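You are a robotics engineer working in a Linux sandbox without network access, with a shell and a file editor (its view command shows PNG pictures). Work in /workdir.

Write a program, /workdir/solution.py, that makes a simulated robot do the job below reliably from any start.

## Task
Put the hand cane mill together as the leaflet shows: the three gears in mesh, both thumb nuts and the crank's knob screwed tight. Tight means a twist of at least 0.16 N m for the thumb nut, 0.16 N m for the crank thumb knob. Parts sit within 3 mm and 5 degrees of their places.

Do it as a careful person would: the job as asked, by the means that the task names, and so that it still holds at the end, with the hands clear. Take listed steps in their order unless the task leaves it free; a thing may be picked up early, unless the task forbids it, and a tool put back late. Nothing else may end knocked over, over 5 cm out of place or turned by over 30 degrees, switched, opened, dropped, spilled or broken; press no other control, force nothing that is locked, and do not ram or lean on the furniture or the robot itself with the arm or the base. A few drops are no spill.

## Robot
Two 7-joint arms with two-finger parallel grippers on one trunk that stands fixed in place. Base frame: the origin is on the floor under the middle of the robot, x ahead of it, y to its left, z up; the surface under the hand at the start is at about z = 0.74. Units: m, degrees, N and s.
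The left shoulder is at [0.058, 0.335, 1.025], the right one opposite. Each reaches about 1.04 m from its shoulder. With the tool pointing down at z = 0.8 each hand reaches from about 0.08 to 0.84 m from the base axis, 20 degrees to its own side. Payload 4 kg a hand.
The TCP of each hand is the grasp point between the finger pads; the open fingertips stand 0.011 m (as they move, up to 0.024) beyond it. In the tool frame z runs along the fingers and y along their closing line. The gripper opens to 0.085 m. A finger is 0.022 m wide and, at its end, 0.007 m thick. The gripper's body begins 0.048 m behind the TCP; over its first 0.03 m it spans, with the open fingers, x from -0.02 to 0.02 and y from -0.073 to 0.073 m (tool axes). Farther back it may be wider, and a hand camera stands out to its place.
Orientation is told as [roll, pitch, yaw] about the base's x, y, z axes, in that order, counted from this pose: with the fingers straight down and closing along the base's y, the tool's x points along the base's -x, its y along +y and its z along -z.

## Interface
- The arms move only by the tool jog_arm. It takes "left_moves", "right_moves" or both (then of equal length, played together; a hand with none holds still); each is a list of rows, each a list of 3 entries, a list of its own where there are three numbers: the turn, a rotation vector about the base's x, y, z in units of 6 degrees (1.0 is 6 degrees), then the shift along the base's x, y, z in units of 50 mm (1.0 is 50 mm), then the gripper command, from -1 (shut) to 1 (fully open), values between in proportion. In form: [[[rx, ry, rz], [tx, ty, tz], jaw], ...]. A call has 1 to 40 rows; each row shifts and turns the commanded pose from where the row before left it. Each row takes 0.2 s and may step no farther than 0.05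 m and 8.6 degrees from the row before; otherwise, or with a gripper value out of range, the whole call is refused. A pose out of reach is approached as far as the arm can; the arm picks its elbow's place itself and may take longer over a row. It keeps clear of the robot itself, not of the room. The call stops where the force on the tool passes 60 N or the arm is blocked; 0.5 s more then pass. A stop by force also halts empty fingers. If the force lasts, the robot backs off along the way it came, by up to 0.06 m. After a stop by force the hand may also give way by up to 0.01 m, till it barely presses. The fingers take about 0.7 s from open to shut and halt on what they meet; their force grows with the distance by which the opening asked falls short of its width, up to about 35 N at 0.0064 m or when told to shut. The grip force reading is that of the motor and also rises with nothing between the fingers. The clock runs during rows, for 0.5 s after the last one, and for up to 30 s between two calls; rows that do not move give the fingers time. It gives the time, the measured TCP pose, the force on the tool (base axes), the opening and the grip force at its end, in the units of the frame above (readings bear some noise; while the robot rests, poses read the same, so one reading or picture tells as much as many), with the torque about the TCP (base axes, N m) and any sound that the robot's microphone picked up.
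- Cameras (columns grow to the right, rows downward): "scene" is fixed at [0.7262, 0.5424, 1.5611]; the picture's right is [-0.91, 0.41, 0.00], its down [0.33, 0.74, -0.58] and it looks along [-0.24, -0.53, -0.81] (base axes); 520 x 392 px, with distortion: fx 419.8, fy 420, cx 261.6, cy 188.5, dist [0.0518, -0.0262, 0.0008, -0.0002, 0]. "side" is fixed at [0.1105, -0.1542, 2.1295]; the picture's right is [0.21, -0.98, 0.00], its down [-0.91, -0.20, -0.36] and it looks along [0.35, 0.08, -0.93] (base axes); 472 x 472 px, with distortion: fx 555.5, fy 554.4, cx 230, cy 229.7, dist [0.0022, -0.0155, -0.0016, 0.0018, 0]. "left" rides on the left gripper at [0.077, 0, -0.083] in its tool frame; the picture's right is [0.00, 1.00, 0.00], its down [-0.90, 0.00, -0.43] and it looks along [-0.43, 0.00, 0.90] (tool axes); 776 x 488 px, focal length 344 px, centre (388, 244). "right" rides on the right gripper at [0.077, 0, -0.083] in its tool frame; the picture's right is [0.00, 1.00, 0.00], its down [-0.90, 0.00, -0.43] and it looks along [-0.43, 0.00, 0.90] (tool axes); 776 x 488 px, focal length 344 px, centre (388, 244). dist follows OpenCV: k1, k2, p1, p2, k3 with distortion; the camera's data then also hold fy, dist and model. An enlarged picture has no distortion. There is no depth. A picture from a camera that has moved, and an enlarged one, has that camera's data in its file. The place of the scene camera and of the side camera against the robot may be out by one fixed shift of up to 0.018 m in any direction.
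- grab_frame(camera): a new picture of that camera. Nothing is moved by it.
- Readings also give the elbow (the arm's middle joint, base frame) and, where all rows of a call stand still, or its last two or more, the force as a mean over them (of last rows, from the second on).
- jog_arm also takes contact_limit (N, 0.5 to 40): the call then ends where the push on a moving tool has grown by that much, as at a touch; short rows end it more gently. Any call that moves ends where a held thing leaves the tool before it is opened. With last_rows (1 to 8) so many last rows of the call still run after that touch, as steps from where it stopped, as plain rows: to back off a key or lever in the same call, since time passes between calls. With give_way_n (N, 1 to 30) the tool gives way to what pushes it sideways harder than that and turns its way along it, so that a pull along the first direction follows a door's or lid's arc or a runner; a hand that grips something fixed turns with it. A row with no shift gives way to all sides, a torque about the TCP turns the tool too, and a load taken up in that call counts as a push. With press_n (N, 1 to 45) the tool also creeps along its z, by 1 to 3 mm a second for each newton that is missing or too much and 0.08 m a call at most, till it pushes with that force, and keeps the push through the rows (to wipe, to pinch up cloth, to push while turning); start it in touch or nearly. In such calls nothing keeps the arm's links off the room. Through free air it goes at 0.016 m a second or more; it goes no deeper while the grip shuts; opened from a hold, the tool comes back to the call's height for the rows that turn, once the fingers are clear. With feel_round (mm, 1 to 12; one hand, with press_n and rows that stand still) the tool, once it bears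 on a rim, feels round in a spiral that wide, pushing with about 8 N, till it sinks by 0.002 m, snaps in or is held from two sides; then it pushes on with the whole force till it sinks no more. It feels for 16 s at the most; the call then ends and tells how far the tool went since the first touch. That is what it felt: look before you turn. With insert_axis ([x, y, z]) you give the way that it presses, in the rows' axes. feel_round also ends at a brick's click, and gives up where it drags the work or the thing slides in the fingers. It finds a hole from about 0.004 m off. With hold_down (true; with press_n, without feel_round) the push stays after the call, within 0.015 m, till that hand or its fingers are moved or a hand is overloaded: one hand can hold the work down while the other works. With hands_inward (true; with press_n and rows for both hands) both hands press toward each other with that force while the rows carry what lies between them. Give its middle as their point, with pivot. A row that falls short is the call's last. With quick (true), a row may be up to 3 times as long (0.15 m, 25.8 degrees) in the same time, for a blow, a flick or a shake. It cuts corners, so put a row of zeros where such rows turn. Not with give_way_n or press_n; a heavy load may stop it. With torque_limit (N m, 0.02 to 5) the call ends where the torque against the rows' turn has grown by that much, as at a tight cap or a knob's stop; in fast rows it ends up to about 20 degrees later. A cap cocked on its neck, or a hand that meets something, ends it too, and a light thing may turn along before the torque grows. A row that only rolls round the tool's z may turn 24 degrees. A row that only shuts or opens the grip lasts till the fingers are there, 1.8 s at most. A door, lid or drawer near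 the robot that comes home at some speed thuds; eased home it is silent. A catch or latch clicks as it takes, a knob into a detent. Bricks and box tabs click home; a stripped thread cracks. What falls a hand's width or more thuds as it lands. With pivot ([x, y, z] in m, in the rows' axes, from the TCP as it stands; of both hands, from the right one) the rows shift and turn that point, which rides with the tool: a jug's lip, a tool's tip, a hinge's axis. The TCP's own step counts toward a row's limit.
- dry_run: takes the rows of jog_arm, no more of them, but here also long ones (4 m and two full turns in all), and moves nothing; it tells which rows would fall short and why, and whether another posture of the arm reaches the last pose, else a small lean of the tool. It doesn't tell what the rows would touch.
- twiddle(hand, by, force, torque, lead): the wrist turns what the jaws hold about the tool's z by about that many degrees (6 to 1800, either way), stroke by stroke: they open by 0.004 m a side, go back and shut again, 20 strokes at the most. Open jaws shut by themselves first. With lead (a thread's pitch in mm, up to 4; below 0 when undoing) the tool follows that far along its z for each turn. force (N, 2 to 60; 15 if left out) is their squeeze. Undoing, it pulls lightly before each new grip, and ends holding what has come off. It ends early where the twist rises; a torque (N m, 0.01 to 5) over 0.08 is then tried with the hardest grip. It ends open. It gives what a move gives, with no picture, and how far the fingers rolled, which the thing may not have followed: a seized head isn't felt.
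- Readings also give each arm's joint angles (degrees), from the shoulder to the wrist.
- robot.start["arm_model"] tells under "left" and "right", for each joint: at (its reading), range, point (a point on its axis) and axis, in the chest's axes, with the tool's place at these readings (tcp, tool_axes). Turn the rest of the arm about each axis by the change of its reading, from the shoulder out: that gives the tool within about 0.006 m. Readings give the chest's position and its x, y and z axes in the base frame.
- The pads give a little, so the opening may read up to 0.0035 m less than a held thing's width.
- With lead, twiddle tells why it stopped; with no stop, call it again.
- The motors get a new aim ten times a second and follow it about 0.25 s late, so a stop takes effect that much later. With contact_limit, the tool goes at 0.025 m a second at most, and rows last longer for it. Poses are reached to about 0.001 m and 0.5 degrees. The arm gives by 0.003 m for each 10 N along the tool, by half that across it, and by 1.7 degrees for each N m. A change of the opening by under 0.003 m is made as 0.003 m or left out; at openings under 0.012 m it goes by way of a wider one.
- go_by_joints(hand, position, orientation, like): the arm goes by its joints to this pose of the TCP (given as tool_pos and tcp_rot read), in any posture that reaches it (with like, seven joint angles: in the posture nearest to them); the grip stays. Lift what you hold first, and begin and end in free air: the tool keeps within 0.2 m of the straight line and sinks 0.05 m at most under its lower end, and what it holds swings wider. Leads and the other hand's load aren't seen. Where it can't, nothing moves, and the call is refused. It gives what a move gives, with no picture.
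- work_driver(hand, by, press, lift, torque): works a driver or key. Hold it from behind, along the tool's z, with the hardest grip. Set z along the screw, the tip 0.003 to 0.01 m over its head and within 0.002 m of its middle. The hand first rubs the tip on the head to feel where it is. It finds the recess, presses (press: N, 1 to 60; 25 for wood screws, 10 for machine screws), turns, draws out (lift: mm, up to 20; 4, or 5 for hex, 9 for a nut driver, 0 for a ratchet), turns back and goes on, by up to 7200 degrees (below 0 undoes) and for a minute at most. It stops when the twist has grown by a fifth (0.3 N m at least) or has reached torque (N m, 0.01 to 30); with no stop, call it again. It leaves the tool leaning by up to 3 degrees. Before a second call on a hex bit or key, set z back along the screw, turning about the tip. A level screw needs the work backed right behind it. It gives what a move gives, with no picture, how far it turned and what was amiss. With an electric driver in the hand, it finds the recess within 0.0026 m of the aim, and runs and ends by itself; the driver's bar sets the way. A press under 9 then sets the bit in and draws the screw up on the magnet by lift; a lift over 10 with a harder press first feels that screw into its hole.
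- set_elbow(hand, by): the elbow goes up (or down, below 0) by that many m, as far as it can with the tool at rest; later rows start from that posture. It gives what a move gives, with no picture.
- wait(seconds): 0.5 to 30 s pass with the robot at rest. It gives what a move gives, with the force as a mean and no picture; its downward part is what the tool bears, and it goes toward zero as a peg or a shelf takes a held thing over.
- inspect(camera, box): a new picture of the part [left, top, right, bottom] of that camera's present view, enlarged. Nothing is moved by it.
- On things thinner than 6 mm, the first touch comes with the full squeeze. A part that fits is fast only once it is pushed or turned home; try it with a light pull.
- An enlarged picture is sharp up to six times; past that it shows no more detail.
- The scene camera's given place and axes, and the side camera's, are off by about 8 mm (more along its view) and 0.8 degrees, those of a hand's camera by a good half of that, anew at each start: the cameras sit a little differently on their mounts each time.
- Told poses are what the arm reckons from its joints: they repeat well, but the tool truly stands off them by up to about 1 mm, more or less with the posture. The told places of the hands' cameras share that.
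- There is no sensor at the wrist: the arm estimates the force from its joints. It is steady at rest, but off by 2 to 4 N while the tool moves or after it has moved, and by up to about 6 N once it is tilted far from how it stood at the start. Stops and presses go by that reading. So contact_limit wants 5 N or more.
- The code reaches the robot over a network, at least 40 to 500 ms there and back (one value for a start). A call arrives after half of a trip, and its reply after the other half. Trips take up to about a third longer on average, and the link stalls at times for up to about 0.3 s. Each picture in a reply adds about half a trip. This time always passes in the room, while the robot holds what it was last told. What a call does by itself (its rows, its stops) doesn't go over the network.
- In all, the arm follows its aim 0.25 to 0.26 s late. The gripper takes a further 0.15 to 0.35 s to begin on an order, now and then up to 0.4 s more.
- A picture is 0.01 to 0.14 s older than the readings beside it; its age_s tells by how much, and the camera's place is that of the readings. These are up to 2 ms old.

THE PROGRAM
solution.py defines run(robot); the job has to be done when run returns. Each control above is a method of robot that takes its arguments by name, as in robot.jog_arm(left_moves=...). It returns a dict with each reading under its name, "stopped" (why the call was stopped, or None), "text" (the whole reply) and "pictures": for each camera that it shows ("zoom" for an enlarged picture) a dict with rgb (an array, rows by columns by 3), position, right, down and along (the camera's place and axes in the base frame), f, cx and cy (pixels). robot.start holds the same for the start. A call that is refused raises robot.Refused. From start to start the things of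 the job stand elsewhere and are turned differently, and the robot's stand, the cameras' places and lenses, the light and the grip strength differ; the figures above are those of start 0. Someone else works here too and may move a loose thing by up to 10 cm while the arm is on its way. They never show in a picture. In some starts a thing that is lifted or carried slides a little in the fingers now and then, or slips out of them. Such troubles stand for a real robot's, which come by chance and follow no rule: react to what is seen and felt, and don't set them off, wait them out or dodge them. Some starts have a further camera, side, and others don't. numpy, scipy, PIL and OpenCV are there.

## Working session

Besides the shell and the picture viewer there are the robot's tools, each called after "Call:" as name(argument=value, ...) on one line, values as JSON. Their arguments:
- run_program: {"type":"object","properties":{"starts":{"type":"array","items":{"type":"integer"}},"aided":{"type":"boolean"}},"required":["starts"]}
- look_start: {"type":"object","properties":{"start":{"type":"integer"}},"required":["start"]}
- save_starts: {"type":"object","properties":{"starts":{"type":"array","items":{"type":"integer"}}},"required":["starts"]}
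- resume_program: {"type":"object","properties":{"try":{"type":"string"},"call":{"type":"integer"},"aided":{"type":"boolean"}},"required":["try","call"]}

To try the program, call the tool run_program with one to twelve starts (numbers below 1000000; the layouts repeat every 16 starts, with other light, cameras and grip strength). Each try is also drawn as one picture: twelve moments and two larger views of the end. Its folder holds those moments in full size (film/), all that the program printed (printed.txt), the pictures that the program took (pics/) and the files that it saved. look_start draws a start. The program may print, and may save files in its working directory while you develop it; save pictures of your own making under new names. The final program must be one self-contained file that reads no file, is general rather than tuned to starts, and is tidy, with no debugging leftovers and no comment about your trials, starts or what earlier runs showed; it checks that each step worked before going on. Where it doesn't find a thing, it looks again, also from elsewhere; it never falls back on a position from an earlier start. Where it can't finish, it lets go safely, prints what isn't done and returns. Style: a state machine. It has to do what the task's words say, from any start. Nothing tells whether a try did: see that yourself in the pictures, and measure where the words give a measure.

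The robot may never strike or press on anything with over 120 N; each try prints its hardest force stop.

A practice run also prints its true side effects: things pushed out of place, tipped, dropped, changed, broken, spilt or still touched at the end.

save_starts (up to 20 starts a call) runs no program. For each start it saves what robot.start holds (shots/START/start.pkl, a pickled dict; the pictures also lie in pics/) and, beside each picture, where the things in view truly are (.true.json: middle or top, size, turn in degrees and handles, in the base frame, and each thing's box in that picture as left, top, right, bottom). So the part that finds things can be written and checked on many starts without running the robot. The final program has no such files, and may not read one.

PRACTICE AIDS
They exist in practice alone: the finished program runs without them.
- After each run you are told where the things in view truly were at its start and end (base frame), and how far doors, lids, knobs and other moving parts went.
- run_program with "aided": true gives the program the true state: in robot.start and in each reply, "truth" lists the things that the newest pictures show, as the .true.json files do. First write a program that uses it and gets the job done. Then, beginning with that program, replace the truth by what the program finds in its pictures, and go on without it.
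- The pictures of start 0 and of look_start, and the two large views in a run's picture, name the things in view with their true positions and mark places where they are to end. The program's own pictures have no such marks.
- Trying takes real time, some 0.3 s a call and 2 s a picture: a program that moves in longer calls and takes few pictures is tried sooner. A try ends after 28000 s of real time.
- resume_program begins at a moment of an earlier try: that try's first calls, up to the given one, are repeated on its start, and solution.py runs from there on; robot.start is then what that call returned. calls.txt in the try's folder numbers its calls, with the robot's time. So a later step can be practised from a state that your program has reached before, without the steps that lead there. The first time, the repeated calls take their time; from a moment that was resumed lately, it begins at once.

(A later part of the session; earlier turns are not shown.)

```bash
cd /workdir && cat src/22_gripper.py src/24_kinds.py src/30_vision.py src/32_search.py src/34_calibration.py
```

```text
# ---------------------------------------------------------------- the gripper (sizes in mm)

DOWN = np.diag([-1.0, 1.0, -1.0])
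FULL_OPENING = 85


def tip_reach(width):
    """How far the fingertips stand beyond the TCP at this opening."""
    return np.sqrt(57.15 ** 2 - (width / 2 - 5.5) ** 2) - 32.6


@functools.lru_cache(maxsize=None)
def fingers_shape(width):
    s, tip, half = Shape(), tip_reach(width), width / 2
    for side in (-1, 1):
        def across(inner, outer):
            return side * inner, side * outer
        s.solids += [Block((-11, 11), across(half, half + 7.5), (tip - 37.5, tip)),
                     Block((-9, 9), across(half + 7.5, half + 13.5), (tip - 37.5, tip - 6)),
                     Block((-18, 18), across(half + 4, half + 32), (tip - 52, tip - 34)),
                     Block((-20, 20), across(half, half / 2 + 51), (tip - 70, tip - 52))]
    return s


@functools.lru_cache(maxsize=None)
def gripper_shape(width):
    s = Shape()
    body = [Block((-22, 22), (-73, 73), (-112, -50)), Rod(47, -355, -72),
            Block((30, 97), (-24, 24), (-140, -76)), Block((-57, -28), (-19, 19), (-120, -78)),
            Block((35, 82), (-47, 47), (-162, -136))]
    fingers = fingers_shape(width).solids
    s.solids = fingers + body
    s.skin = np.vstack([solid.skin((4 if k % 4 < 2 else 7) * MM) for k, solid in enumerate(fingers)]
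                       + [solid.skin(14 * MM) for solid in body])
    return s


def pad_faces_shape(width):
    """The light sides of the two pads, which the hand's own camera sees."""
    s, tip = Shape(1.0), tip_reach(width)
    for side in (-1, 1):
        inner, outer = side * (width / 2 + 1.2), side * (width / 2 + 6.6)
        s.spacing = 1.0
        for y in (inner, outer):
            s.line((11, y, tip - 36.5), (11, y, tip - 8))
        s.spacing = 0.2
        s.line((11, inner + side * 0.7, tip - 37.5), (11, outer - side * 0.7, tip - 37.5))
        s.solids.append(Block((-11, 10), (inner, outer), (tip - 37, tip - 1)))
    return s


# ---------------------------------------------------------------- kinds of part and the leaflet's steps

Grip = collections.namedtuple("Grip", "tool hold width cost")
ALL_ROUND = range(0, 360, 15)
ANY_PITCH = sorted({sign * pitch for sign in (-1, 1)
                    for pitch in (0, 5, 10, 15, 22, 30, 38, 45, 60, 75, 90, 105, 120, 135, 150, 165, 180)})[1:]
SMALL_PITCH = (0, -5, 5, -10, 10, -20, 20)
SIDE_ROOM = 5
LETTING_GO = 3


def grips(point, width, depth, spins=ALL_ROUND, pitches=ANY_PITCH, rolls=(0,), cost=0):
    """Ways to pinch a part at a point, with the fingertips reaching past it by depth (mm).

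    A rolled grip meets the faces askew, and the part then rights itself between the pads.
    """
    found, point = [], np.array(point) * MM
    for spin, pitch, roll in itertools.product(spins, pitches, rolls):
        R = turn_z(spin) @ turn((0, 1, 0), pitch) @ DOWN
        square = Pose(point + R[:, 2] * (depth - tip_reach(width)) * MM, R)
        tool = square.turned(turn(R[:, 0], roll), point).shifted(R[:, 2] * abs(roll) * width * MM / 115)
        found.append(Grip(tool, square.inverse(), width, cost + 2 * abs(roll)))
    return found


class Kind:
    """One kind of part.

    period: the turn about its axis after which it looks the same (0 for a round part)
    drop: from how far above its seat (mm) it may be let go
    margin: how far the hands keep away from it while it lies about (mm)
    """

    def __init__(self, name, shape, count, grips, period=0, drop=0, margin=2.5, heavy=False):
        self.name, self.shape, self.count, self.grips = name, shape, count, grips
        self.period, self.drop, self.margin, self.heavy = period, drop, margin, heavy
        self.tools = Pose.stack([grip.tool for grip in grips])
        self.holds = Pose.stack([grip.hold for grip in grips])
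        self.costs = np.array([grip.cost for grip in grips], float)

    @functools.lru_cache(maxsize=None)
    def admits(self, index):
        """Whether the part leaves the opened gripper room to come to this grip."""
        grip = self.grips[index]
        skin = gripper_shape(grip.width + 2 * SIDE_ROOM).skin
        if any(self.shape.distance(grip.tool.backed(d * MM)(skin)).min() < MM for d in (0, 20)):
            return False
        return self.shape.distance(grip.hold.inverse()(gripper_shape(grip.width).skin)).min() > -0.7 * MM


def roller_grips(square_middle):
    return (grips((0, 0, square_middle), 10, 7, range(0, 360, 90), cost=4)
            + grips((0, 0, 84), 14, 5) + grips((0, 0, 47), 44, 12, cost=6))


GUIDE = Kind("cane guide", guide_shape(), 1, period=180, drop=2,
             grips=grips((0, 0, 53), 6, 8, (0, 180)) + grips((0, 0, 48), 32, 8, (90, 270), cost=6)
             + grips((0, 0, 31), 32, 2, (90, 270), cost=15) + grips((0, 0, 11), 6, 8, (0, 180), cost=15))
BUSH = Kind("bronze bush", bush_shape(), 3, drop=5,
            grips=grips((0, 0, 15.5), 28, 6) + grips((0, 0, 15.5), 28, 2.5, cost=5)
            + grips((0, 0, 5.5), 20, 3.5, cost=8))
SHORT_ROLLER = Kind("short roller", roller_shape(110), 2, roller_grips(100), 90, 3, 5, heavy=True)
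LONG_ROLLER = Kind("long roller", roller_shape(122.5, 134), 1, roller_grips(110), 90, 3, 5, heavy=True)
SLEEVE = Kind("spacer sleeve", sleeve_shape(), 2, drop=12, margin=4,
              grips=grips((0, 0, 58), 18, 9) + grips((0, 0, 35), 18, 7, cost=6)
              + grips((0, 0, 12), 18, 9, cost=6))
BRIDGE = Kind("mill bridge", bridge_shape(), 1, period=360, drop=6,
              grips=grips((0, 0, 5), 58, 4.5, (90, 270), SMALL_PITCH, (0, -4, 4, -8, 8)))
NUT = Kind("thumb nut", thumb_shape(14.8, 8, 4, 14, 4.3), 2,
           grips=grips((0, 0, 9), 30, 6) + grips((0, 0, 9), 30, 2, cost=8))
GEAR = Kind("brass gear", gear_shape(), 3, period=90, drop=3,
            grips=grips((0, 0, 16), 22, 4.5) + grips((0, 0, 16), 22, 1, cost=8)
            + grips((0, 0, 5), 54, 4, range(0, 360, 30), cost=20))
CRANK = Kind("mill crank", crank_shape(), 1, period=360, drop=2,
             grips=grips((0, 0, 6), 24, 4.5, (90, 270), SMALL_PITCH, (0, -4, 4))
             + grips((0, 28, 7), 16, 4, (90, 270), cost=20))
KNOB = Kind("crank thumb knob", thumb_shape(15.15, 8.5, 6.5, 20, 3.4), 1,
            grips=grips((0, 0, 13), 30, 6) + grips((0, 0, 13), 30, 2, cost=8))
KINDS = (BRIDGE, CRANK, LONG_ROLLER, SHORT_ROLLER, GEAR, GUIDE, SLEEVE, BUSH, KNOB, NUT)

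# seat: the part's place on the base; entry: how far above it (mm) the part first meets the mill;
# period: the turn about its axis after which the seat is the same (0 where any turn will do).
Step = collections.namedtuple("Step", "kind seat entry period")

STEPS = (
    [Step(GUIDE, SLOT, 10, 180)]
    + [Step(BUSH, at_mm(*at, -11.5), 11.5, 0) for at in HOLES]
    + [Step(kind, at_mm(*at, -8), 16, 0) for kind, at in zip((SHORT_ROLLER, SHORT_ROLLER, LONG_ROLLER), HOLES)]
    + [Step(SLEEVE, at_mm(*at, 0), 98, 0) for at in STUDS]
    + [Step(BRIDGE, at_mm(0, 0, 70), 56, 360)]
    + [Step(NUT, at_mm(*at, 80), 18, 0) for at in STUDS]
    + [Step(GEAR, at_mm(*at, 82), entry, 90) for at, entry in zip(HOLES[::-1], (44, 20, 20))]
    + [Step(CRANK, at_mm(*HOLES[2], 104), 22, 360), Step(KNOB, at_mm(*HOLES[2], 116), 10, 0)]
)


# ---------------------------------------------------------------- fitting shapes to pictures

def nearest_rotation(M):
    u, _, vt = np.linalg.svd(M)
    return u @ vt


def sample(image, uv, interpolation=cv2.INTER_LINEAR):
    """The image's values at points given as an array of shape (rows, columns, 2)."""
    return cv2.remap(image, np.ascontiguousarray(uv, np.float32), None, interpolation)


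class Mount:
    """How a hand's camera truly sits, as against its told place."""

    def __init__(self):
        self.error = Pose()


class View:
    """One picture of a hand's camera, with whatever stood in the way when it was taken."""

    def __init__(self, picture, mount, blockers=()):
        self.rgb, self.mount, self.blockers = picture["rgb"], mount, list(blockers)
        axes = np.column_stack([picture["right"], picture["down"], picture["along"]])
        self.told = Pose(picture["position"], nearest_rotation(axes))
        self.f, self.centre = picture["f"], np.array([picture["cx"], picture["cy"]]) - 0.5
        self.size = np.array(self.rgb.shape[1::-1])

    @property
    def camera(self):
        return self.told @ self.mount.error

    def slopes(self):
        """Colour gradients along the picture's columns and rows, in units of its grain."""
        tones = cv2.GaussianBlur(np.sqrt(self.rgb.astype(np.float32) + 12), (0, 0), 0.9)
        gx, gy = cv2.Sobel(tones, -1, 1, 0), cv2.Sobel(tones, -1, 0, 1)
        grain = max(float(np.median(np.linalg.norm(gx[::4, ::4], axis=2))), 0.2)
        return gx / grain, gy / grain

    def forget_slopes(self):
        self.__dict__.pop("slopes", None)

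    def project(self, P):
        C = self.camera.local(P)
        return self.centre + self.f * C[..., :2] / np.maximum(C[..., 2:], 1e-4)

    def inside(self, uv, margin=3):
        return ((uv > margin) & (uv < self.size - 1 - margin)).all(-1)

    def on_level(self, uv, z):
        """The points at height z that show at these pixels."""
        camera = self.camera
        xy = (np.asarray(uv, float) - self.centre) / self.f
        rays = np.concatenate([xy, np.ones_like(xy[..., :1])], -1) @ camera.R.T
        return camera.p + rays * ((z - camera.p[2]) / np.minimum(rays[..., 2:], -1e-6))

    def shows(self, P, others=()):
        """Which of the points are in the picture and not behind something."""
        seen, eye = self.inside(self.project(P)), self.camera.p
        for shape, pose in self.blockers + list(others):
            if not seen.any():
                break
            rays, to_middle = unit(P[seen] - eye), pose(shape.middle) - eye
            if np.linalg.norm(np.cross(rays, to_middle), axis=1).min() < shape.radius:
                seen[seen] = ~shape.hides(pose.local(P[seen]), pose.local(eye))
        return seen

    def visible_edges(self, shape, pose, others=()):
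        points, tangents = shape.edges(pose.local(self.camera.p))
        seen = self.shows(pose(points), [(shape, pose), *others])
        return points[seen], tangents[seen]


class Matches:
    """The steps in brightness that lie across a shape's edges in one view."""

    CHOICES = 4

    def __init__(self, view, shape, pose, reach, others=()):
        self.view = view
        points, tangents = view.visible_edges(shape, pose, others)
        uv = view.project(pose(points))
        along = view.project(pose(points + tangents * 0.2 * MM)) - uv
        depth = view.camera.local(pose(points))[:, 2]
        keep = np.linalg.norm(along, axis=1) > 0.25 * 0.2 * MM * view.f / depth
        self.points, self.uv, along = points[keep], uv[keep], unit(along[keep])
        self.normal = along[:, ::-1] * [1, -1]
        self.count = len(self.points)
        if self.count:
            self.pixel = float(np.median(depth)) / view.f
            self.find_steps(along, int(np.clip(reach / self.pixel, 4, 60)))

    def find_steps(self, along, reach):
        offsets = np.arange(-reach, reach + 1)
        line = self.uv[:, None] + offsets[:, None] * self.normal[:, None]
        gx, gy = (sum(sample(g, line + s * along[:, None]) for s in (-1.3, 0, 1.3)) / 3
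                  for g in self.view.slopes)
        nx, ny = self.normal[:, 0, None, None], self.normal[:, 1, None, None]
        across = np.linalg.norm(gx * nx + gy * ny, axis=2)
        askew = np.linalg.norm(gy * nx - gx * ny, axis=2)
        before, here, after = across[:, :-2], across[:, 1:-1], across[:, 2:]
        clean = np.maximum(here - 1.6 * askew[:, 1:-1] - 1.5, 0)
        strength = np.where((here > before) & (here >= after), clean / (clean + 2.5), 0)
        place = offsets[1:-1] + 0.5 * (after - before) / np.maximum(2 * here - before - after, 1e-6)
        order = np.argsort(-strength * (1 - 0.4 * np.abs(offsets[1:-1]) / reach), 1)[:, :self.CHOICES]
        self.offsets = np.take_along_axis(place, order, 1)
        self.strength = np.take_along_axis(strength, order, 1)

    def residuals(self, pose, tolerance):
        """Per edge point: the way to its likeliest step in m, and the weight of that match."""
        moved = ((self.view.project(pose(self.points)) - self.uv) * self.normal).sum(1)
        misses = (self.offsets - moved[:, None]) * self.pixel
        weights = self.strength * np.exp(-0.5 * (misses / max(tolerance, 0.8 * self.pixel)) ** 2)
        best = np.arange(self.count), weights.argmax(1)
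        return misses[best], weights[best]

    def sensitivities(self, pose):
        """Edge points in the camera's frame, and how their shifts show across the edges."""
        C = self.view.camera.local(pose(self.points))
        slope = np.column_stack([self.normal, -(self.normal * C[:, :2]).sum(1) / C[:, 2]])
        return C, slope * (self.pixel * self.view.f / C[:, 2:])

    def pose_jacobian(self, pose):
        slope = self.sensitivities(pose)[1] @ self.view.camera.R.T
        return np.hstack([slope, np.cross(pose(self.points) - pose.p, slope)])

    def camera_jacobian(self, pose):
        C, slope = self.sensitivities(pose)
        return -np.hstack([slope, np.cross(C, slope)])

    def noise(self, tolerance):
        return np.sqrt(max(self.count / 60, 1)) * max(tolerance / 2, 0.4 * self.pixel)


def nudged(pose, step):
    return Pose(pose.p + step[:3], Rotation.from_rotvec(step[3:]).as_matrix() @ pose.R)


def difference(pose, origin):
    return np.concatenate([pose.p - origin.p, np.radians(rotvec(pose.R @ origin.R.T))])


def stiffness(shift_mm, turn_degrees, axes=np.eye(3)):
    """The inverse covariance of a pose that is known to these deviations along these axes."""
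    K = np.zeros((6, 6))
    K[:3, :3] = axes @ np.diag((np.ones(3) * shift_mm * MM) ** -2) @ axes.T
    K[3:, 3:] = axes @ np.diag(np.radians(np.ones(3) * turn_degrees) ** -2) @ axes.T
    return K


def stages(start_mm, end_mm=0.15):
    n = max(2, int(np.ceil(np.log(start_mm / end_mm) / np.log(2.2))) + 1)
    return np.geomspace(start_mm, end_mm, n) * MM


Fit = collections.namedtuple("Fit", "pose support count")


def support(matches, pose, tolerance=0.3 * MM):
    """The share of the edge points in view that the pictures bear out, and their number."""
    weights = [m.residuals(pose, tolerance)[1] for m in matches if m.count]
    count = sum(map(len, weights))
    return (float(np.concatenate(weights).mean()) if count else 0.0), count


def fit_pose(shape, pose, views, known, start_mm=2.0, others=(), prior=None, end_mm=0.15):
    """Move a shape until its edges lie on those in the views; known holds it near the prior."""
    prior, matches = prior or pose, []
    for tolerance in stages(start_mm, end_mm):
        matches = [m for m in (Matches(v, shape, pose, 2.5 * tolerance, others) for v in views)
                   if m.count]
        for _ in range(4):
            H, g = known.copy(), -known @ difference(pose, prior)
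            for m in matches:
                misses, weights = m.residuals(pose, tolerance)
                J = m.pose_jacobian(pose)
                weighted = J.T * (weights / m.noise(tolerance) ** 2)
                H += weighted @ J
                g += weighted @ misses
            pose = nudged(pose, np.linalg.solve(H, g))
    return Fit(pose, *support(matches, pose, max(2 * end_mm, 0.3) * MM))


# ---------------------------------------------------------------- searching for shapes

BINS = 8


class EdgeMap:
    """A view at a coarse scale: how much each pixel looks like an edge of each direction."""

    def __init__(self, view, depth, pixel=0.8 * MM):
        self.view = view
        scale = min(1.0, depth / view.f / pixel)
        size = np.round(view.size * scale).astype(int)
        small = cv2.resize(view.rgb, tuple(size), interpolation=cv2.INTER_AREA)
        self.f, self.centre = view.f * scale, (view.centre + 0.5) * scale - 0.5
        self.width, self.height = size
        tones = cv2.GaussianBlur(np.sqrt(small.astype(np.float32) + 12), (0, 0), 0.7)
        gx, gy = cv2.Sobel(tones, -1, 1, 0), cv2.Sobel(tones, -1, 0, 1)
        a, b = (gx * gx - gy * gy).sum(2), 2 * (gx * gy).sum(2)
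        power, heading = (a * a + b * b) ** 0.25, 0.5 * np.arctan2(b, a)
        grid = np.stack(np.meshgrid(np.arange(size[0]), np.arange(size[1])), -1)
        step = np.stack([np.cos(heading), np.sin(heading)], -1)
        ridge = (power >= sample(power, grid + step)) & (power >= sample(power, grid - step))
        clean = np.maximum(power - 2 * max(np.median(power), 0.3), 0)
        strength = (ridge * clean / (clean + 1.5)).astype(np.float32)
        self.free = self.free_of_blockers(scale)
        self.maps = np.stack([self.spread(strength, heading, k) * self.free for k in range(BINS)])
        self.busy = cv2.dilate(strength * self.free, np.ones((9, 9)))

    @staticmethod
    def spread(strength, heading, k):
        off = np.abs(wrap(heading - k * np.pi / BINS, np.pi)) / (np.pi / BINS)
        near = strength * np.clip(1.7 - off, 0, 1).astype(np.float32)
        wide = np.maximum(0.85 * cv2.dilate(near, np.ones((3, 3))), 0.5 * cv2.dilate(near, np.ones((5, 5))))
        wide = np.maximum(near, wide)
        return wide - 0.6 * cv2.GaussianBlur(wide, (0, 0), 7)

    def free_of_blockers(self, scale):
        free = np.ones((self.height, self.width), np.uint8)
        for shape, pose in self.view.blockers:
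            for solid in shape.solids:
                P = pose(solid.skin(10 * MM))
                P = P[self.view.camera.local(P)[:, 2] > 0.02]
                if len(P) > 3:
                    hull = cv2.convexHull(np.round(self.view.project(P) * scale).astype(np.int32))
                    cv2.fillConvexPoly(free, hull, 0)
        free = cv2.erode(free, np.ones((5, 5)), borderValue=0)
        return free.astype(np.float32)

    def pixels(self, C):
        """Flat pixel indices for points in the camera's frame, clipped to the blank border."""
        zoom = np.float32(self.f) / np.maximum(C[2], np.float32(0.01))
        u = np.clip(C[0] * zoom + np.float32(self.centre[0] + 0.5), 0, self.width - 1)
        v = np.clip(C[1] * zoom + np.float32(self.centre[1] + 0.5), 0, self.height - 1)
        return v.astype(np.int32) * self.width + u.astype(np.int32)

    def lookup(self, image, P):
        return image.ravel()[self.pixels(self.view.camera.local(P).T.astype(np.float32))]

    def score(self, shape, poses, shifts):
        """Mean edge response, and the share in view, for each pose moved by each shift."""
        camera = self.view.camera
        outlines = [outline(shape, pose.local(camera.p)) for pose in poses]
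        P = camera.local(np.array([pose(points) for pose, (points, _) in zip(poses, outlines)]))
        T = np.array([tangents @ pose.R.T for pose, (_, tangents) in zip(poses, outlines)]) @ camera.R
        along = T[..., :2] - P[..., :2] / P[..., 2:] * T[..., 2:]
        bins = np.round(np.arctan2(along[..., 0], -along[..., 1]) * BINS / np.pi).astype(np.int32) % BINS
        P, shifts = P.astype(np.float32), (shifts @ camera.R).astype(np.float32)
        index = self.pixels([P[..., k, None] + shifts[:, k] for k in range(3)])
        share = self.free.ravel()[index].mean(1)
        total = self.maps.ravel()[index + bins[..., None] * (self.width * self.height)].mean(1)
        return total / np.maximum(share, 0.6), share


def outline(shape, eye):
    """A fixed number of the edge points that show from about this viewpoint."""
    offset = eye - shape.middle
    key = tuple(np.round(unit(offset) * 7).astype(int)), int(round(2 * np.log2(np.linalg.norm(offset))))
    return outline_from(shape, *key)


@functools.lru_cache(maxsize=None)
def outline_from(shape, direction, octave):
    eye = shape.middle + unit(direction) * 2 ** (octave / 2)
    points, tangents = shape.edges(eye)
    seen = ~shape.hides(points, eye) & (np.abs((tangents * unit(eye - points)).sum(1)) < 0.96)
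    chosen = np.flatnonzero(seen)[np.linspace(0, seen.sum() - 1, 64).astype(int)]
    return points[chosen], tangents[chosen]


def grid_shifts(half_width, step):
    ticks = np.arange(-round(half_width / step), round(half_width / step) + 1) * step
    x, y = np.meshgrid(ticks, ticks)
    return np.column_stack([x.ravel(), y.ravel(), np.zeros(x.size)])


def joint_score(maps, shape, poses, shifts):
    """The score over several views, those that fit best counting most; zero where none sees."""
    total = np.zeros((len(poses), len(shifts)))
    weight, best = total.copy(), total.copy()
    for edge_map in maps:
        score, share = edge_map.score(shape, poses, shifts)
        counts = np.clip(2.5 * share - 1, 0, 1)
        total += counts * score
        weight += counts
        best = np.maximum(best, counts * score)
    doubt = 0.3 if len(maps) > 1 else 1e-3
    return 0.75 * total / (weight + doubt) + 0.25 * best


def best_placings(maps, shape, poses, shifts, count=1, apart=6 * MM):
    """The best few of the shifted poses, no two of them alike, with their scores."""
    chunk = max(1, 6000 // len(shifts))
    score = np.vstack([joint_score(maps, shape, poses[k:k + chunk], shifts)
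                       for k in range(0, len(poses), chunk)])
    probes = shape.skin[::max(1, len(shape.skin) // 12)]
    found = []
    for flat in np.argsort(-score, axis=None)[:60 * count]:
        i, j = np.unravel_index(flat, score.shape)
        pose = poses[i].shifted(shifts[j])
        if all(np.abs(pose(probes) - other(probes)).max() > apart for _, other in found):
            found.append((float(score[i, j]), pose))
        if len(found) == count:
            break
    return found


def align(shape, poses, views, half_width, known, count=1, others=(), end_mm=0.15):
    """Search about the given poses, level with them, and fit the best placings closely."""
    middle = poses[0](shape.middle)
    step = max(1.0 * MM, half_width / 14)
    maps = [EdgeMap(v, np.linalg.norm(middle - v.camera.p), 0.55 * step) for v in views]
    placings = best_placings(maps, shape, poses, grid_shifts(half_width, step), count, 2.5 * step)
    fits = [fit_pose(shape, pose, views, known, max(1.2, step / MM), others, end_mm=end_mm)
            for _, pose in placings]
    return max(fits, key=lambda fit: fit.support)


# ---------------------------------------------------------------- calibrating a hand's camera

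def sight_base(view, guess, half_width=12 * MM):
    """The base as this one view has it, whatever the camera's error."""
    heights = [guess.raised(z * MM) for z in (0, -3, 3, -6, 6, -9, 9, -12, 12)]
    return align(BASE, heights, [view], half_width, stiffness(8, 1.5), count=4)


def sight_pads(view, tool, width):
    """The tool as its own camera has it, found by the pads."""
    pads, view.blockers = pad_faces_shape(width), []
    ticks = np.arange(-14, 14.1) * MM
    shifts = np.array(list(itertools.product(ticks, ticks[3:-3], ticks))) @ tool.R.T
    placings = best_placings([EdgeMap(view, 0.1, 0.4 * MM)], pads, [tool], shifts, 6, 1.5 * MM)
    fits = [fit_pose(pads, pose, [view], stiffness(5, 0.02), 0.8, end_mm=0.12) for _, pose in placings]
    return max(fits, key=lambda fit: fit.support)


def solve_mount(mount, sightings, guess, pads=None):
    """Set the camera's error so that all views agree about the base and the pads.

    Returns the base and how badly they still disagree (about 1 when all is well).
    """
    relative = [(view.told, view.camera.inverse() @ pose) for view, pose in sightings]
    noise = np.repeat([0.5 * MM, np.radians(0.12)], 3)
    spread = np.repeat([5 * MM, np.radians(0.6)], 3)
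    anchors = [(view.told, view.camera.local(seen.p), tool.p) for view, seen, tool in filter(None, [pads])]

    def unpack(x):
        return nudged(Pose(), x[:6]), Pose(x[6:9], turn_z(x[9]))

    def misses(x):
        error, base = unpack(x)
        gaps = [difference(told @ error @ seen, base) / noise for told, seen in relative]
        gaps += [((told @ error)(seen) - true) / (0.1 * MM) for told, seen, true in anchors]
        return np.concatenate(gaps + [x[:6] / spread])

    start = np.concatenate([np.zeros(6), guess.p, [guess.yaw]])
    best = least_squares(misses, start, loss="soft_l1", x_scale="jac")
    mount.error, base = unpack(best.x)
    return base, np.sqrt(np.mean(best.fun[:-6] ** 2))
```

```bash
cd /workdir && cat src/40_scene.py src/42_arm.py src/44_planning.py src/46_looking.py
```

```text
# ---------------------------------------------------------------- what stands where

FAR = 30 * MM


class Thing:
    """A shape at its place; the hands keep margin (mm) away from it."""

    def __init__(self, shape, pose, margin):
        self.shape, self.pose, self.margin = shape, pose, margin * MM

    @property
    def middle(self):
        return self.pose(self.shape.middle)

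    def distance(self, P):
        """The least distance of the points from this thing, counted up to FAR."""
        hull = self.pose(self.shape.hull)
        P = P[P[:, 2] < hull[:, 2].max() + FAR]
        P = P[((P > hull.min(0) - FAR) & (P < hull.max(0) + FAR)).all(1)]
        return min(self.shape.distance(self.pose.local(P)).min(), FAR) if len(P) else FAR


class Part(Thing):
    def __init__(self, kind, pose):
        super().__init__(kind.shape, pose, kind.margin)
        self.kind, self.step = kind, None


def crowding(P, things):
    """A cost for how near the points come to the things; infinite within a thing's margin."""
    cost = 0.0
    for thing in things:
        margins = thing.distance(P) / thing.margin
        if margins < 1:
            return np.inf
        cost += 8 * max(0.0, 3 - margins) ** 2 / 2
    return cost


class Scene:
    """The base with its board and table, the parts, and whatever else is in the way."""

    def __init__(self, base):
        self.base = base
        self.table, self.board = Thing(TABLE, base, 0.7), Thing(BOARD, base, 0.7)
        self.fixed = [self.table, self.board, Thing(BASE, base, 1.0), Thing(FIXTURES, base, 1.0)]
        self.clutter, self.parts = [], []

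    def things(self, *without):
        return [thing for thing in self.fixed + self.clutter + self.parts if thing not in without]

    def loose(self, kind):
        return [part for part in self.parts if part.kind is kind and part.step is None]

    def seated(self):
        return [part for part in self.parts if part.step is not None]

    def mill(self):
        """The base with all that sits on it, in the base's frame."""
        return Assembly([(BASE, Pose())]
                        + [(part.shape, self.base.inverse() @ part.pose) for part in self.seated()])

    def occluders(self, *without):
        return [(thing.shape, thing.pose) for thing in self.things(self.table, self.board, *without)]


# ---------------------------------------------------------------- the arms

class Trouble(Exception):
    """A step did not go as it should."""


class NoWay(Trouble):
    """An arm can't get where it should."""


class Link:
    """The robot, with its latest readings."""

    def __init__(self, robot):
        self.robot, self.reading = robot, dict(robot.start)

    def call(self, control, **arguments):
        try:
            reply = getattr(self.robot, control)(**arguments)
        except self.robot.Refused as refusal:
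            raise Trouble(f"{control} was refused: {refusal}")
        self.reading.update(reply)
        DEV.called(control, arguments, reply)  #DEV
        return reply


def between(start, goal, shares, extra_roll=0):
    """Poses on the straight way to goal: the tool's axis swings over while the tool rolls about it."""
    swing = shortest_turn(start.axis, goal.axis)
    roll = Pose(R=(swing @ start.R).T @ goal.R).yaw + extra_roll
    swings = Rotation.from_rotvec(np.outer(shares, rotvec(swing)), degrees=True).as_matrix()
    rolls = Rotation.from_rotvec(np.outer(shares, UP * roll), degrees=True).as_matrix()
    return Pose(start.p + np.outer(shares, goal.p - start.p), swings @ start.R @ rolls)


def leg(start, goal, shift=0.045, degrees=8.0, extra_roll=0, eased=True):
    """The poses of a straight move, no farther apart than shift and degrees."""
    probe = between(start, goal, [0.0, 0.1], extra_roll)
    distance, angle = (10 * value for value in probe[0].gap(probe[1]))
    count = int(np.ceil(max(distance / shift, angle / degrees, 1e-3) * (1.55 if eased else 1)))
    shares = np.arange(1, count + 1) / count
    path = between(start, goal, shares * shares * (3 - 2 * shares) if eased else shares, extra_roll)
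    return [path[k] for k in range(count)]


class Arm:
    """One arm with its gripper and its camera."""

    def __init__(self, link, name):
        self.link, self.name, self.side = link, name, 1 if name == "left" else -1
        start, model = link.reading, link.reading["arm_model"][name]
        chest = Pose(start["chest position"], np.transpose(start["chest axes"]))
        shoulder, elbow, wrist, tcp = chest([*model["point"][1::2], model["tcp"]])
        self.shoulder = shoulder
        self.upper, self.fore, self.hand = np.linalg.norm(np.diff([shoulder, elbow, wrist, tcp], axis=0), axis=1)
        self.mount = Mount()
        self.lens = View(start["pictures"][name], self.mount)
        self.eye = self.pose.inverse() @ self.lens.told
        self.opening, self.load, self.hold, self.other = FULL_OPENING, None, None, None

    def read(self, what):
        return np.array(self.link.reading[f"{self.name}_{what}"], float)

    @property
    def pose(self):
        R = Rotation.from_euler("xyz", self.read("tcp_rot"), degrees=True).as_matrix()
        return Pose(self.read("tool_pos"), R @ DOWN)

    @property
    def width(self):
        return int(np.clip(np.round(self.read("gripper_width") / MM), 0, FULL_OPENING))

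    @property
    def body(self):
        return Thing(gripper_shape(self.width), self.pose, 2.5)

    # ---- reach

    def posture(self, tool):
        """With the elbow up and out: the reach to spare (m), and the wrist's swivel, bend and roll."""
        reach = tool.p - tool.axis * self.hand - self.shoulder
        length, along = np.linalg.norm(reach, axis=-1, keepdims=True), unit(reach)
        outward = np.array([0, 0.2 * self.side, 1])
        elbow_hinge = unit(np.cross(outward, along))
        cosine = np.clip((self.fore ** 2 + length ** 2 - self.upper ** 2) / (2 * self.fore * length), -1, 1)
        forearm = along * cosine - np.cross(along, elbow_hinge) * np.sqrt(1 - cosine ** 2)
        hinge = np.cross(forearm, tool.axis)
        roll = np.degrees(np.arctan2(-dot(hinge, tool.R[..., 0]), -dot(hinge, tool.R[..., 1])))
        return (self.upper + self.fore - length[..., 0], angle_between(hinge, elbow_hinge),
                angle_between(forearm, tool.axis), roll)

    def strain(self, tool):
        """A cost for how hard the arm finds these tool poses; infinite where it can't take them."""
        spare, swivel, bend, roll = self.posture(tool)
        cost = (40 * np.maximum(1 - spare / 0.035, 0) ** 2 + 0.03 * np.abs(roll)
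                + 0.4 * np.maximum(np.abs(roll) - 100, 0) + np.maximum(35 - bend, 0)
                + np.maximum(bend - 103, 0) + 0.3 * np.maximum(swivel - 80, 0))
        able = ((spare > 0.004) & (spare < 0.42) & (np.abs(roll) < 152) & (swivel < 125)
                & (bend > 18) & (bend < 113))
        return np.where(able, cost, np.inf)

    def unwinding(self, start, goal):
        """The full turns of roll to add on the way to goal, so that the wrist stays in its range."""
        rolls = self.posture(between(start, goal, np.linspace(0, 1, 25)))[3]
        first = rolls[0] + 360 * np.round((self.side * self.read("joint angles")[6] - rolls[0]) / 360)
        return 360 * np.round((rolls[-1] - first - wrap(np.diff(rolls)).sum()) / 360)

    # ---- moving

    def rows(self, poses):
        jaw = float(2 * self.opening / FULL_OPENING - 1)
        return [[(rotvec(b.R @ a.R.T) / 6).tolist(), ((b.p - a.p) / 0.05).tolist(), jaw]
                for a, b in zip([self.pose] + poses, poses)]

    def can_follow(self, poses):
        stride = int(np.ceil(len(poses) / 39))
        reply = self.link.call("dry_run", **{f"{self.name}_moves": self.rows(poses[::-stride][::-1])})
        return not any("fall short" in key for key in reply)

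    def play(self, poses, **options):
        """Run through the poses, and return why the arm stopped, if it did."""
        for k in range(0, len(poses), 40):
            moves = {f"{self.name}_moves": self.rows(poses[k:k + 40])}
            stopped = self.link.call("jog_arm", **moves, **options)["stopped"]
            if self.load:
                self.load.pose = self.pose @ self.hold
            if stopped:
                return stopped
        return None

    def follow(self, poses):
        stopped = self.play(poses)
        if stopped:
            raise Trouble(f"the {self.name} arm was stopped: {stopped}")

    def move(self, goal, shift=0.03):
        self.follow(leg(self.pose, goal, shift))

    def settle(self, goal, point, tolerance, tries=4):
        """Bring the tool to goal, until a point that rides with it is that near its place sideways."""
        for _ in range(tries):
            miss = point - self.pose(goal.local(point))
            if np.hypot(*miss[:2]) < tolerance and abs(miss[2]) < MM and self.pose.gap(goal)[1] < 0.5:
                break
            self.move(goal if self.pose.gap(goal)[1] > 0.4 else self.pose.shifted(0.7 * miss), 0.02)

    def feel(self, goal, newtons):
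        """Move straight toward goal, and tell whether a touch ended the move."""
        return bool(self.play(leg(self.pose, goal, 0.005, 3.0, eased=False), contact_limit=newtons))

    def set_jaws(self, opening):
        self.opening = min(opening, FULL_OPENING)
        self.play([self.pose])

    # ---- looking

    def look(self, centre=None, radius=None):
        """A picture of the hand's camera: all of it, or enlarged about a ball."""
        blockers = [(fingers_shape(self.width), self.pose), (self.other.body.shape, self.other.pose)]
        if centre is None:
            picture = self.link.call("grab_frame", camera=self.name)["pictures"][self.name]
            return View(picture, self.mount, blockers)
        lens = self.lens
        x, y, depth = (self.pose @ self.eye @ self.mount.error).local(centre)
        depth = max(depth, 0.03)
        share = np.clip(2 * lens.f * radius * np.hypot(depth, y) / depth ** 2 / lens.size[1], 1 / 6, 1)
        size = lens.size * share
        corner = np.clip(lens.centre + lens.f * np.array([x, y]) / depth - size / 2, 0, lens.size - size)
        box = [float(value) for value in (*corner, *(corner + size))]
        return View(self.link.call("inspect", camera=self.name, box=box)["pictures"]["zoom"],
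                    self.mount, blockers)


# ---------------------------------------------------------------- planning moves and grips

STANDOFF = 80 * MM
HOVER = 12 * MM
PASSING_COST = 45

Placing = collections.namedtuple("Placing", "cost tool drop")
Taking = collections.namedtuple("Taking", "cost arm part grip")
Meeting = collections.namedtuple("Meeting", "cost grip pose")
NOWHERE = Placing(np.inf, None, 0)


def swept(width, poses):
    return np.vstack([pose(gripper_shape(min(width, FULL_OPENING)).skin) for pose in poses])


def lean_cost(tool):
    lean = angle_between(tool.axis, -UP)
    return np.where(lean < 70, 0.5 * lean + 1.5 * np.maximum(lean - 40, 0), np.inf)


def cheapest(bounds, evaluate, limit=np.inf, tries=400):
    """The best result of evaluate(index), trying the lowest bounds first while they can still win."""
    best = None
    for index in np.argsort(bounds)[:tries]:
        if bounds[index] >= limit:
            break
        result = evaluate(int(index))
        if result and result.cost < limit:
            best, limit = result, result.cost
    return best


def within_reach(arm, tool):
    """The tool pose, drawn level toward the shoulder as far as the reach asks for."""
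    inward = unit((arm.shoulder - tool.p) * [1, 1, 0])
    for _ in range(40):
        if arm.posture(tool)[0] > 0.01:
            break
        tool = tool.shifted(0.005 * inward)
    return tool


def routes(scene, arm, goal):
    """Free ways to the goal, the lowest first: up, across and down again."""
    start, things = arm.pose, scene.things(arm.load) + [arm.other.body]
    skin = gripper_shape(arm.width).skin
    if arm.load:
        skin = np.vstack([skin, arm.hold(arm.load.shape.skin)])

    def room(a, b, extra_roll=0):
        P = np.vstack([pose(skin) for pose in leg(a, b, 0.015, 6.0, extra_roll, eased=False)])
        return min(thing.distance(P) for thing in things)

    def via(tool, height):
        return within_reach(arm, tool.raised(max(height - tool.p[2], 0)))

    low, high = sorted((start.p[2], goal.p[2]))
    for height in [low, *np.arange(max(low + 0.02, high - 0.06), high + 0.3, 0.025)]:
        first, second = (start, goal) if height == low else (via(start, height), via(goal, height))
        extra_roll = arm.unwinding(first, second)
        if room(first, second, extra_roll) > 20 * MM and min(room(start, first), room(second, goal)) > 0:
            pace = (0.035, 7.0) if arm.load else (0.045, 8.0)
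            yield leg(start, first, *pace) + leg(first, second, *pace, extra_roll) + leg(second, goal, *pace)


def travel(scene, arm, goal):
    distance, angle = arm.pose.gap(goal)
    if distance < 8 * MM and angle < 3:
        return arm.move(goal)
    for path in itertools.islice(routes(scene, arm, goal), 3):
        if arm.can_follow(path):
            return arm.follow(path)
    raise NoWay(f"the {arm.name} arm finds no way there")


def viewpoints(arm, target, distances, leans, aside=0.0):
    """Tool poses that aim the camera at the target, with the lean of the line of sight."""
    cameras = []
    for distance, lean, heading, roll in itertools.product(distances, leans, range(0, 360, 30), range(0, 360, 30)):
        if lean > 0 or heading == 0:
            R = turn(turn_z(heading)[1], lean) @ DOWN @ turn_z(roll)
            cameras.append(Pose(target - R[:, 2] * distance, R @ turn((1, 0, 0), -aside)))
    return Pose.stack(cameras) @ arm.eye.inverse()


class Planner:
    """Finds the grips and tool poses that bring a part to its seat."""

    def __init__(self, scene, step, seat):
        self.scene, self.step, self.kind = scene, step, step.kind
        self.seats = Pose.stack([seat.spun(a) for a in range(0, 360, step.period or 15)])
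        self.checked = {}

    # ---- placing

    def placing_strain(self, arm, tools):
        cost = lean_cost(tools) + np.maximum(arm.strain(tools), arm.strain(tools.raised(self.step.entry * MM + HOVER)))
        return cost + self.step_cost(tools)

    def step_cost(self, tools):
        if self.kind in (NUT, KNOB):
            return np.where(angle_between(tools.axis, -UP) < 11, 0, np.inf)
        return 0

    def placing_room(self, part, tool, width):
        """The cost of the crowding at the seat, and from how high the part has to be let go."""
        key = width, tuple(np.round(tool.p * 2000)), tuple(np.round(tool.R[:, 1:].ravel() * 100))
        if key not in self.checked:
            options = []
            for drop in sorted({0, self.kind.drop / 2, self.kind.drop}):
                low = tool.raised(drop * MM)
                down = swept(width, [low.raised(h * self.step.entry * MM) for h in (0, 0.3, 0.6, 1)])
                away = swept(width + 2 * LETTING_GO, [low.backed(d * STANDOFF) for d in (0, 0.2, 0.5, 1)])
                options.append((crowding(np.vstack([down, away]), self.scene.things(part)) + drop, drop))
                if options[-1][0] < drop + 3:
                    break
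            self.checked[key] = min(options)
        return self.checked[key]

    def placing(self, arm, part, hold, width, limit=np.inf, near=None):
        """The best way for this arm to seat the part as it holds it."""
        tools = self.seats @ hold.inverse()
        strains = self.placing_strain(arm, tools)
        if near is not None:
            strains = strains + 0.3 * angle_between(tools.R[..., 0], near.R[:, 0])

        def evaluate(k):
            cost, drop = self.placing_room(part, tools[k], width)
            return Placing(strains[k] + cost, tools[k], drop * MM)

        return cheapest(strains, evaluate, limit) or NOWHERE

    def placing_bounds(self, arm):
        return self.placing_strain(arm, self.seats[:, None] @ self.kind.holds.inverse()).min(0)

    # ---- taking

    def taking_bounds(self, arm, part):
        tools = part.pose @ self.kind.tools
        strains = [arm.strain(pose) for pose in (tools, tools.backed(STANDOFF), tools.raised(30 * MM))]
        return self.kind.costs + lean_cost(tools) + np.max(strains, 0) + self.sag(part.pose @ self.kind.tools, part.pose)

    def sag(self, tools, poses):
        """A cost for how hard a heavy part's weight twists it about the closing line."""
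        if not self.kind.heavy:
            return 0
        lever = (poses @ at_mm(z=47)).p - (tools @ at_mm(z=12)).p
        return 2500 * np.maximum(np.abs(dot(np.cross(lever, UP), tools.R[..., 1])) - 0.008, 0)

    def taking_room(self, part, index):
        if not self.kind.admits(index):
            return np.inf
        grip = self.kind.grips[index]
        tool = part.pose @ grip.tool
        toward = swept(grip.width + 2 * SIDE_ROOM, [tool.backed(d * STANDOFF) for d in (0, 0.2, 0.5, 1)])
        up = swept(grip.width, [tool.raised(h * MM) for h in (0, 15, 35)])
        return crowding(np.vstack([toward, up]), self.scene.things(part))

    def direct(self, arm, part, limit):
        """The best grip with which this arm both takes and seats the part."""
        taking = self.taking_bounds(arm, part)

        def evaluate(k):
            grip = self.kind.grips[k]
            cost = taking[k] + self.placing(arm, part, grip.hold, grip.width, limit - taking[k]).cost
            return cost < limit and Taking(cost + self.taking_room(part, k), arm, part, grip)

        return cheapest(taking + self.placing_bounds(arm), evaluate, limit, 1500)

    # ---- passing a part from hand to hand

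    def final_grips(self, arm, part):
        """The grips with which this arm can seat the part, with their costs, the best first."""
        if arm not in self.checked:
            bounds, found = self.kind.costs + self.placing_bounds(arm), []
            for k in np.argsort(bounds)[:min(np.isfinite(bounds).sum(), 500)]:
                grip = self.kind.grips[k]
                cost = grip.cost + self.placing(arm, part, grip.hold, grip.width).cost
                if np.isfinite(cost) and self.kind.admits(int(k)):
                    found.append((cost, grip))
            self.checked[arm] = sorted(found, key=lambda entry: entry[0])
        return self.checked[arm]

    def meeting(self, giver, part, hold, width, limit=np.inf):
        """Where and how the other hand best takes the part from the giver."""
        held_by = Thing(gripper_shape(width), hold.inverse(), 2.0)
        opened = Thing(gripper_shape(min(width + 2 * LETTING_GO, FULL_OPENING)), hold.inverse(), 2.0)
        options = self.final_grips(giver.other, part)

        def evaluate(k):
            cost, grip = options[k]
            toward = swept(grip.width + 2 * SIDE_ROOM, [grip.tool.backed(d * STANDOFF) for d in (0, 0.3, 1)])
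            cost += crowding(toward, [held_by])
            if cost < limit:
                cost += crowding(swept(grip.width, [grip.tool]), [opened])
            place = cost < limit and self.meeting_place(giver, part, hold, width, grip)
            return place and Meeting(cost + place.cost, grip, place.pose)

        return cheapest([cost for cost, _ in options], evaluate, limit)

    def meeting_place(self, giver, part, hold, width, grip):
        tools = meeting_tools(giver.side).shifted(self.scene.base.p * [1, 0, 1])
        poses = tools @ hold
        takers = poses @ grip.tool
        costs = 100 * (tools.p[:, 2] - self.scene.base.p[2]) + self.sag(tools, poses) + self.sag(takers, poses)
        for arm, stack in ((giver, tools), (giver.other, takers)):
            costs = costs + np.maximum(arm.strain(stack), arm.strain(stack.backed(STANDOFF)))
            costs = costs + 0.5 * np.maximum(angle_between(stack.axis, -UP) - 75, 0)

        def evaluate(k):
            P = np.vstack([swept(w, [tool, tool.backed(STANDOFF)])
                           for w, tool in ((width, tools[k]), (grip.width + 2 * SIDE_ROOM, takers[k]))]
                          + [poses[k](part.shape.skin)])
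            free = all(thing.distance(P) > 25 * MM for thing in self.scene.things(part))
            return free and Meeting(costs[k] - 10, grip, poses[k])

        return cheapest(costs - 10, evaluate, tries=40)

    def relayed(self, arm, part, limit):
        """The best grip with which this arm takes the part to pass it on."""
        options = self.final_grips(arm.other, part)
        if not options:
            return None
        taking, tried = self.taking_bounds(arm, part) + PASSING_COST, []

        def evaluate(k):
            grip, cost = self.kind.grips[k], taking[k] + self.taking_room(part, k)
            if cost + options[0][0] >= limit or len(tried) > 12:
                return None
            tried.append(k)
            meeting = self.meeting(arm, part, grip.hold, grip.width, limit - cost)
            return meeting and Taking(cost + meeting.cost, arm, part, grip)

        return cheapest(taking + options[0][0] + 10, evaluate, limit)

    def best_taking(self, arms, parts):
        best = None
        for plan, part, arm in itertools.product((self.direct, self.relayed), parts, arms):
            best = plan(arm, part, best.cost if best else 400) or best
        return best


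@functools.lru_cache(maxsize=None)
def meeting_tools(side):
    """Poses in which a hand may hold a part out to the other, before the base and above its top."""
    spots = list(itertools.product((-0.22, -0.15), (-0.08, 0.04), (0.11, 0.16, 0.22)))
    turns = [turn_z(side * heading) @ turn((1, 0, 0), -side * lean) @ DOWN @ turn_z(roll)
             for heading in (0, 30) for lean in range(0, 91, 15) for roll in range(0, 360, 30)]
    return Pose.stack([Pose(spot, R) for spot in spots for R in turns])


# ---------------------------------------------------------------- looking at a part closely

def refit(part, views, others):
    """The part's pose in these views, near where it is thought to be."""
    spins = (0, -4, 4, -8, 8) if part.kind.period else (0,)
    poses = [part.pose.spun(spin) for spin in spins]
    return align(part.shape, poses, views, 6 * MM, stiffness((4, 4, 1), (1, 1, 10)), 2, others)


def refit_held(part, tool, view):
    """The pose of a part between the pads, where it may have slid or swung."""
    closing = tool.R[:, 1]
    across = unit(np.cross(closing, part.pose.axis))
    known = stiffness((2, 0.4, 2), (0.7, 4, 5), np.column_stack([across, closing, np.cross(across, closing)]))
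    return fit_pose(part.shape, part.pose, [view], known, 1.5)
```

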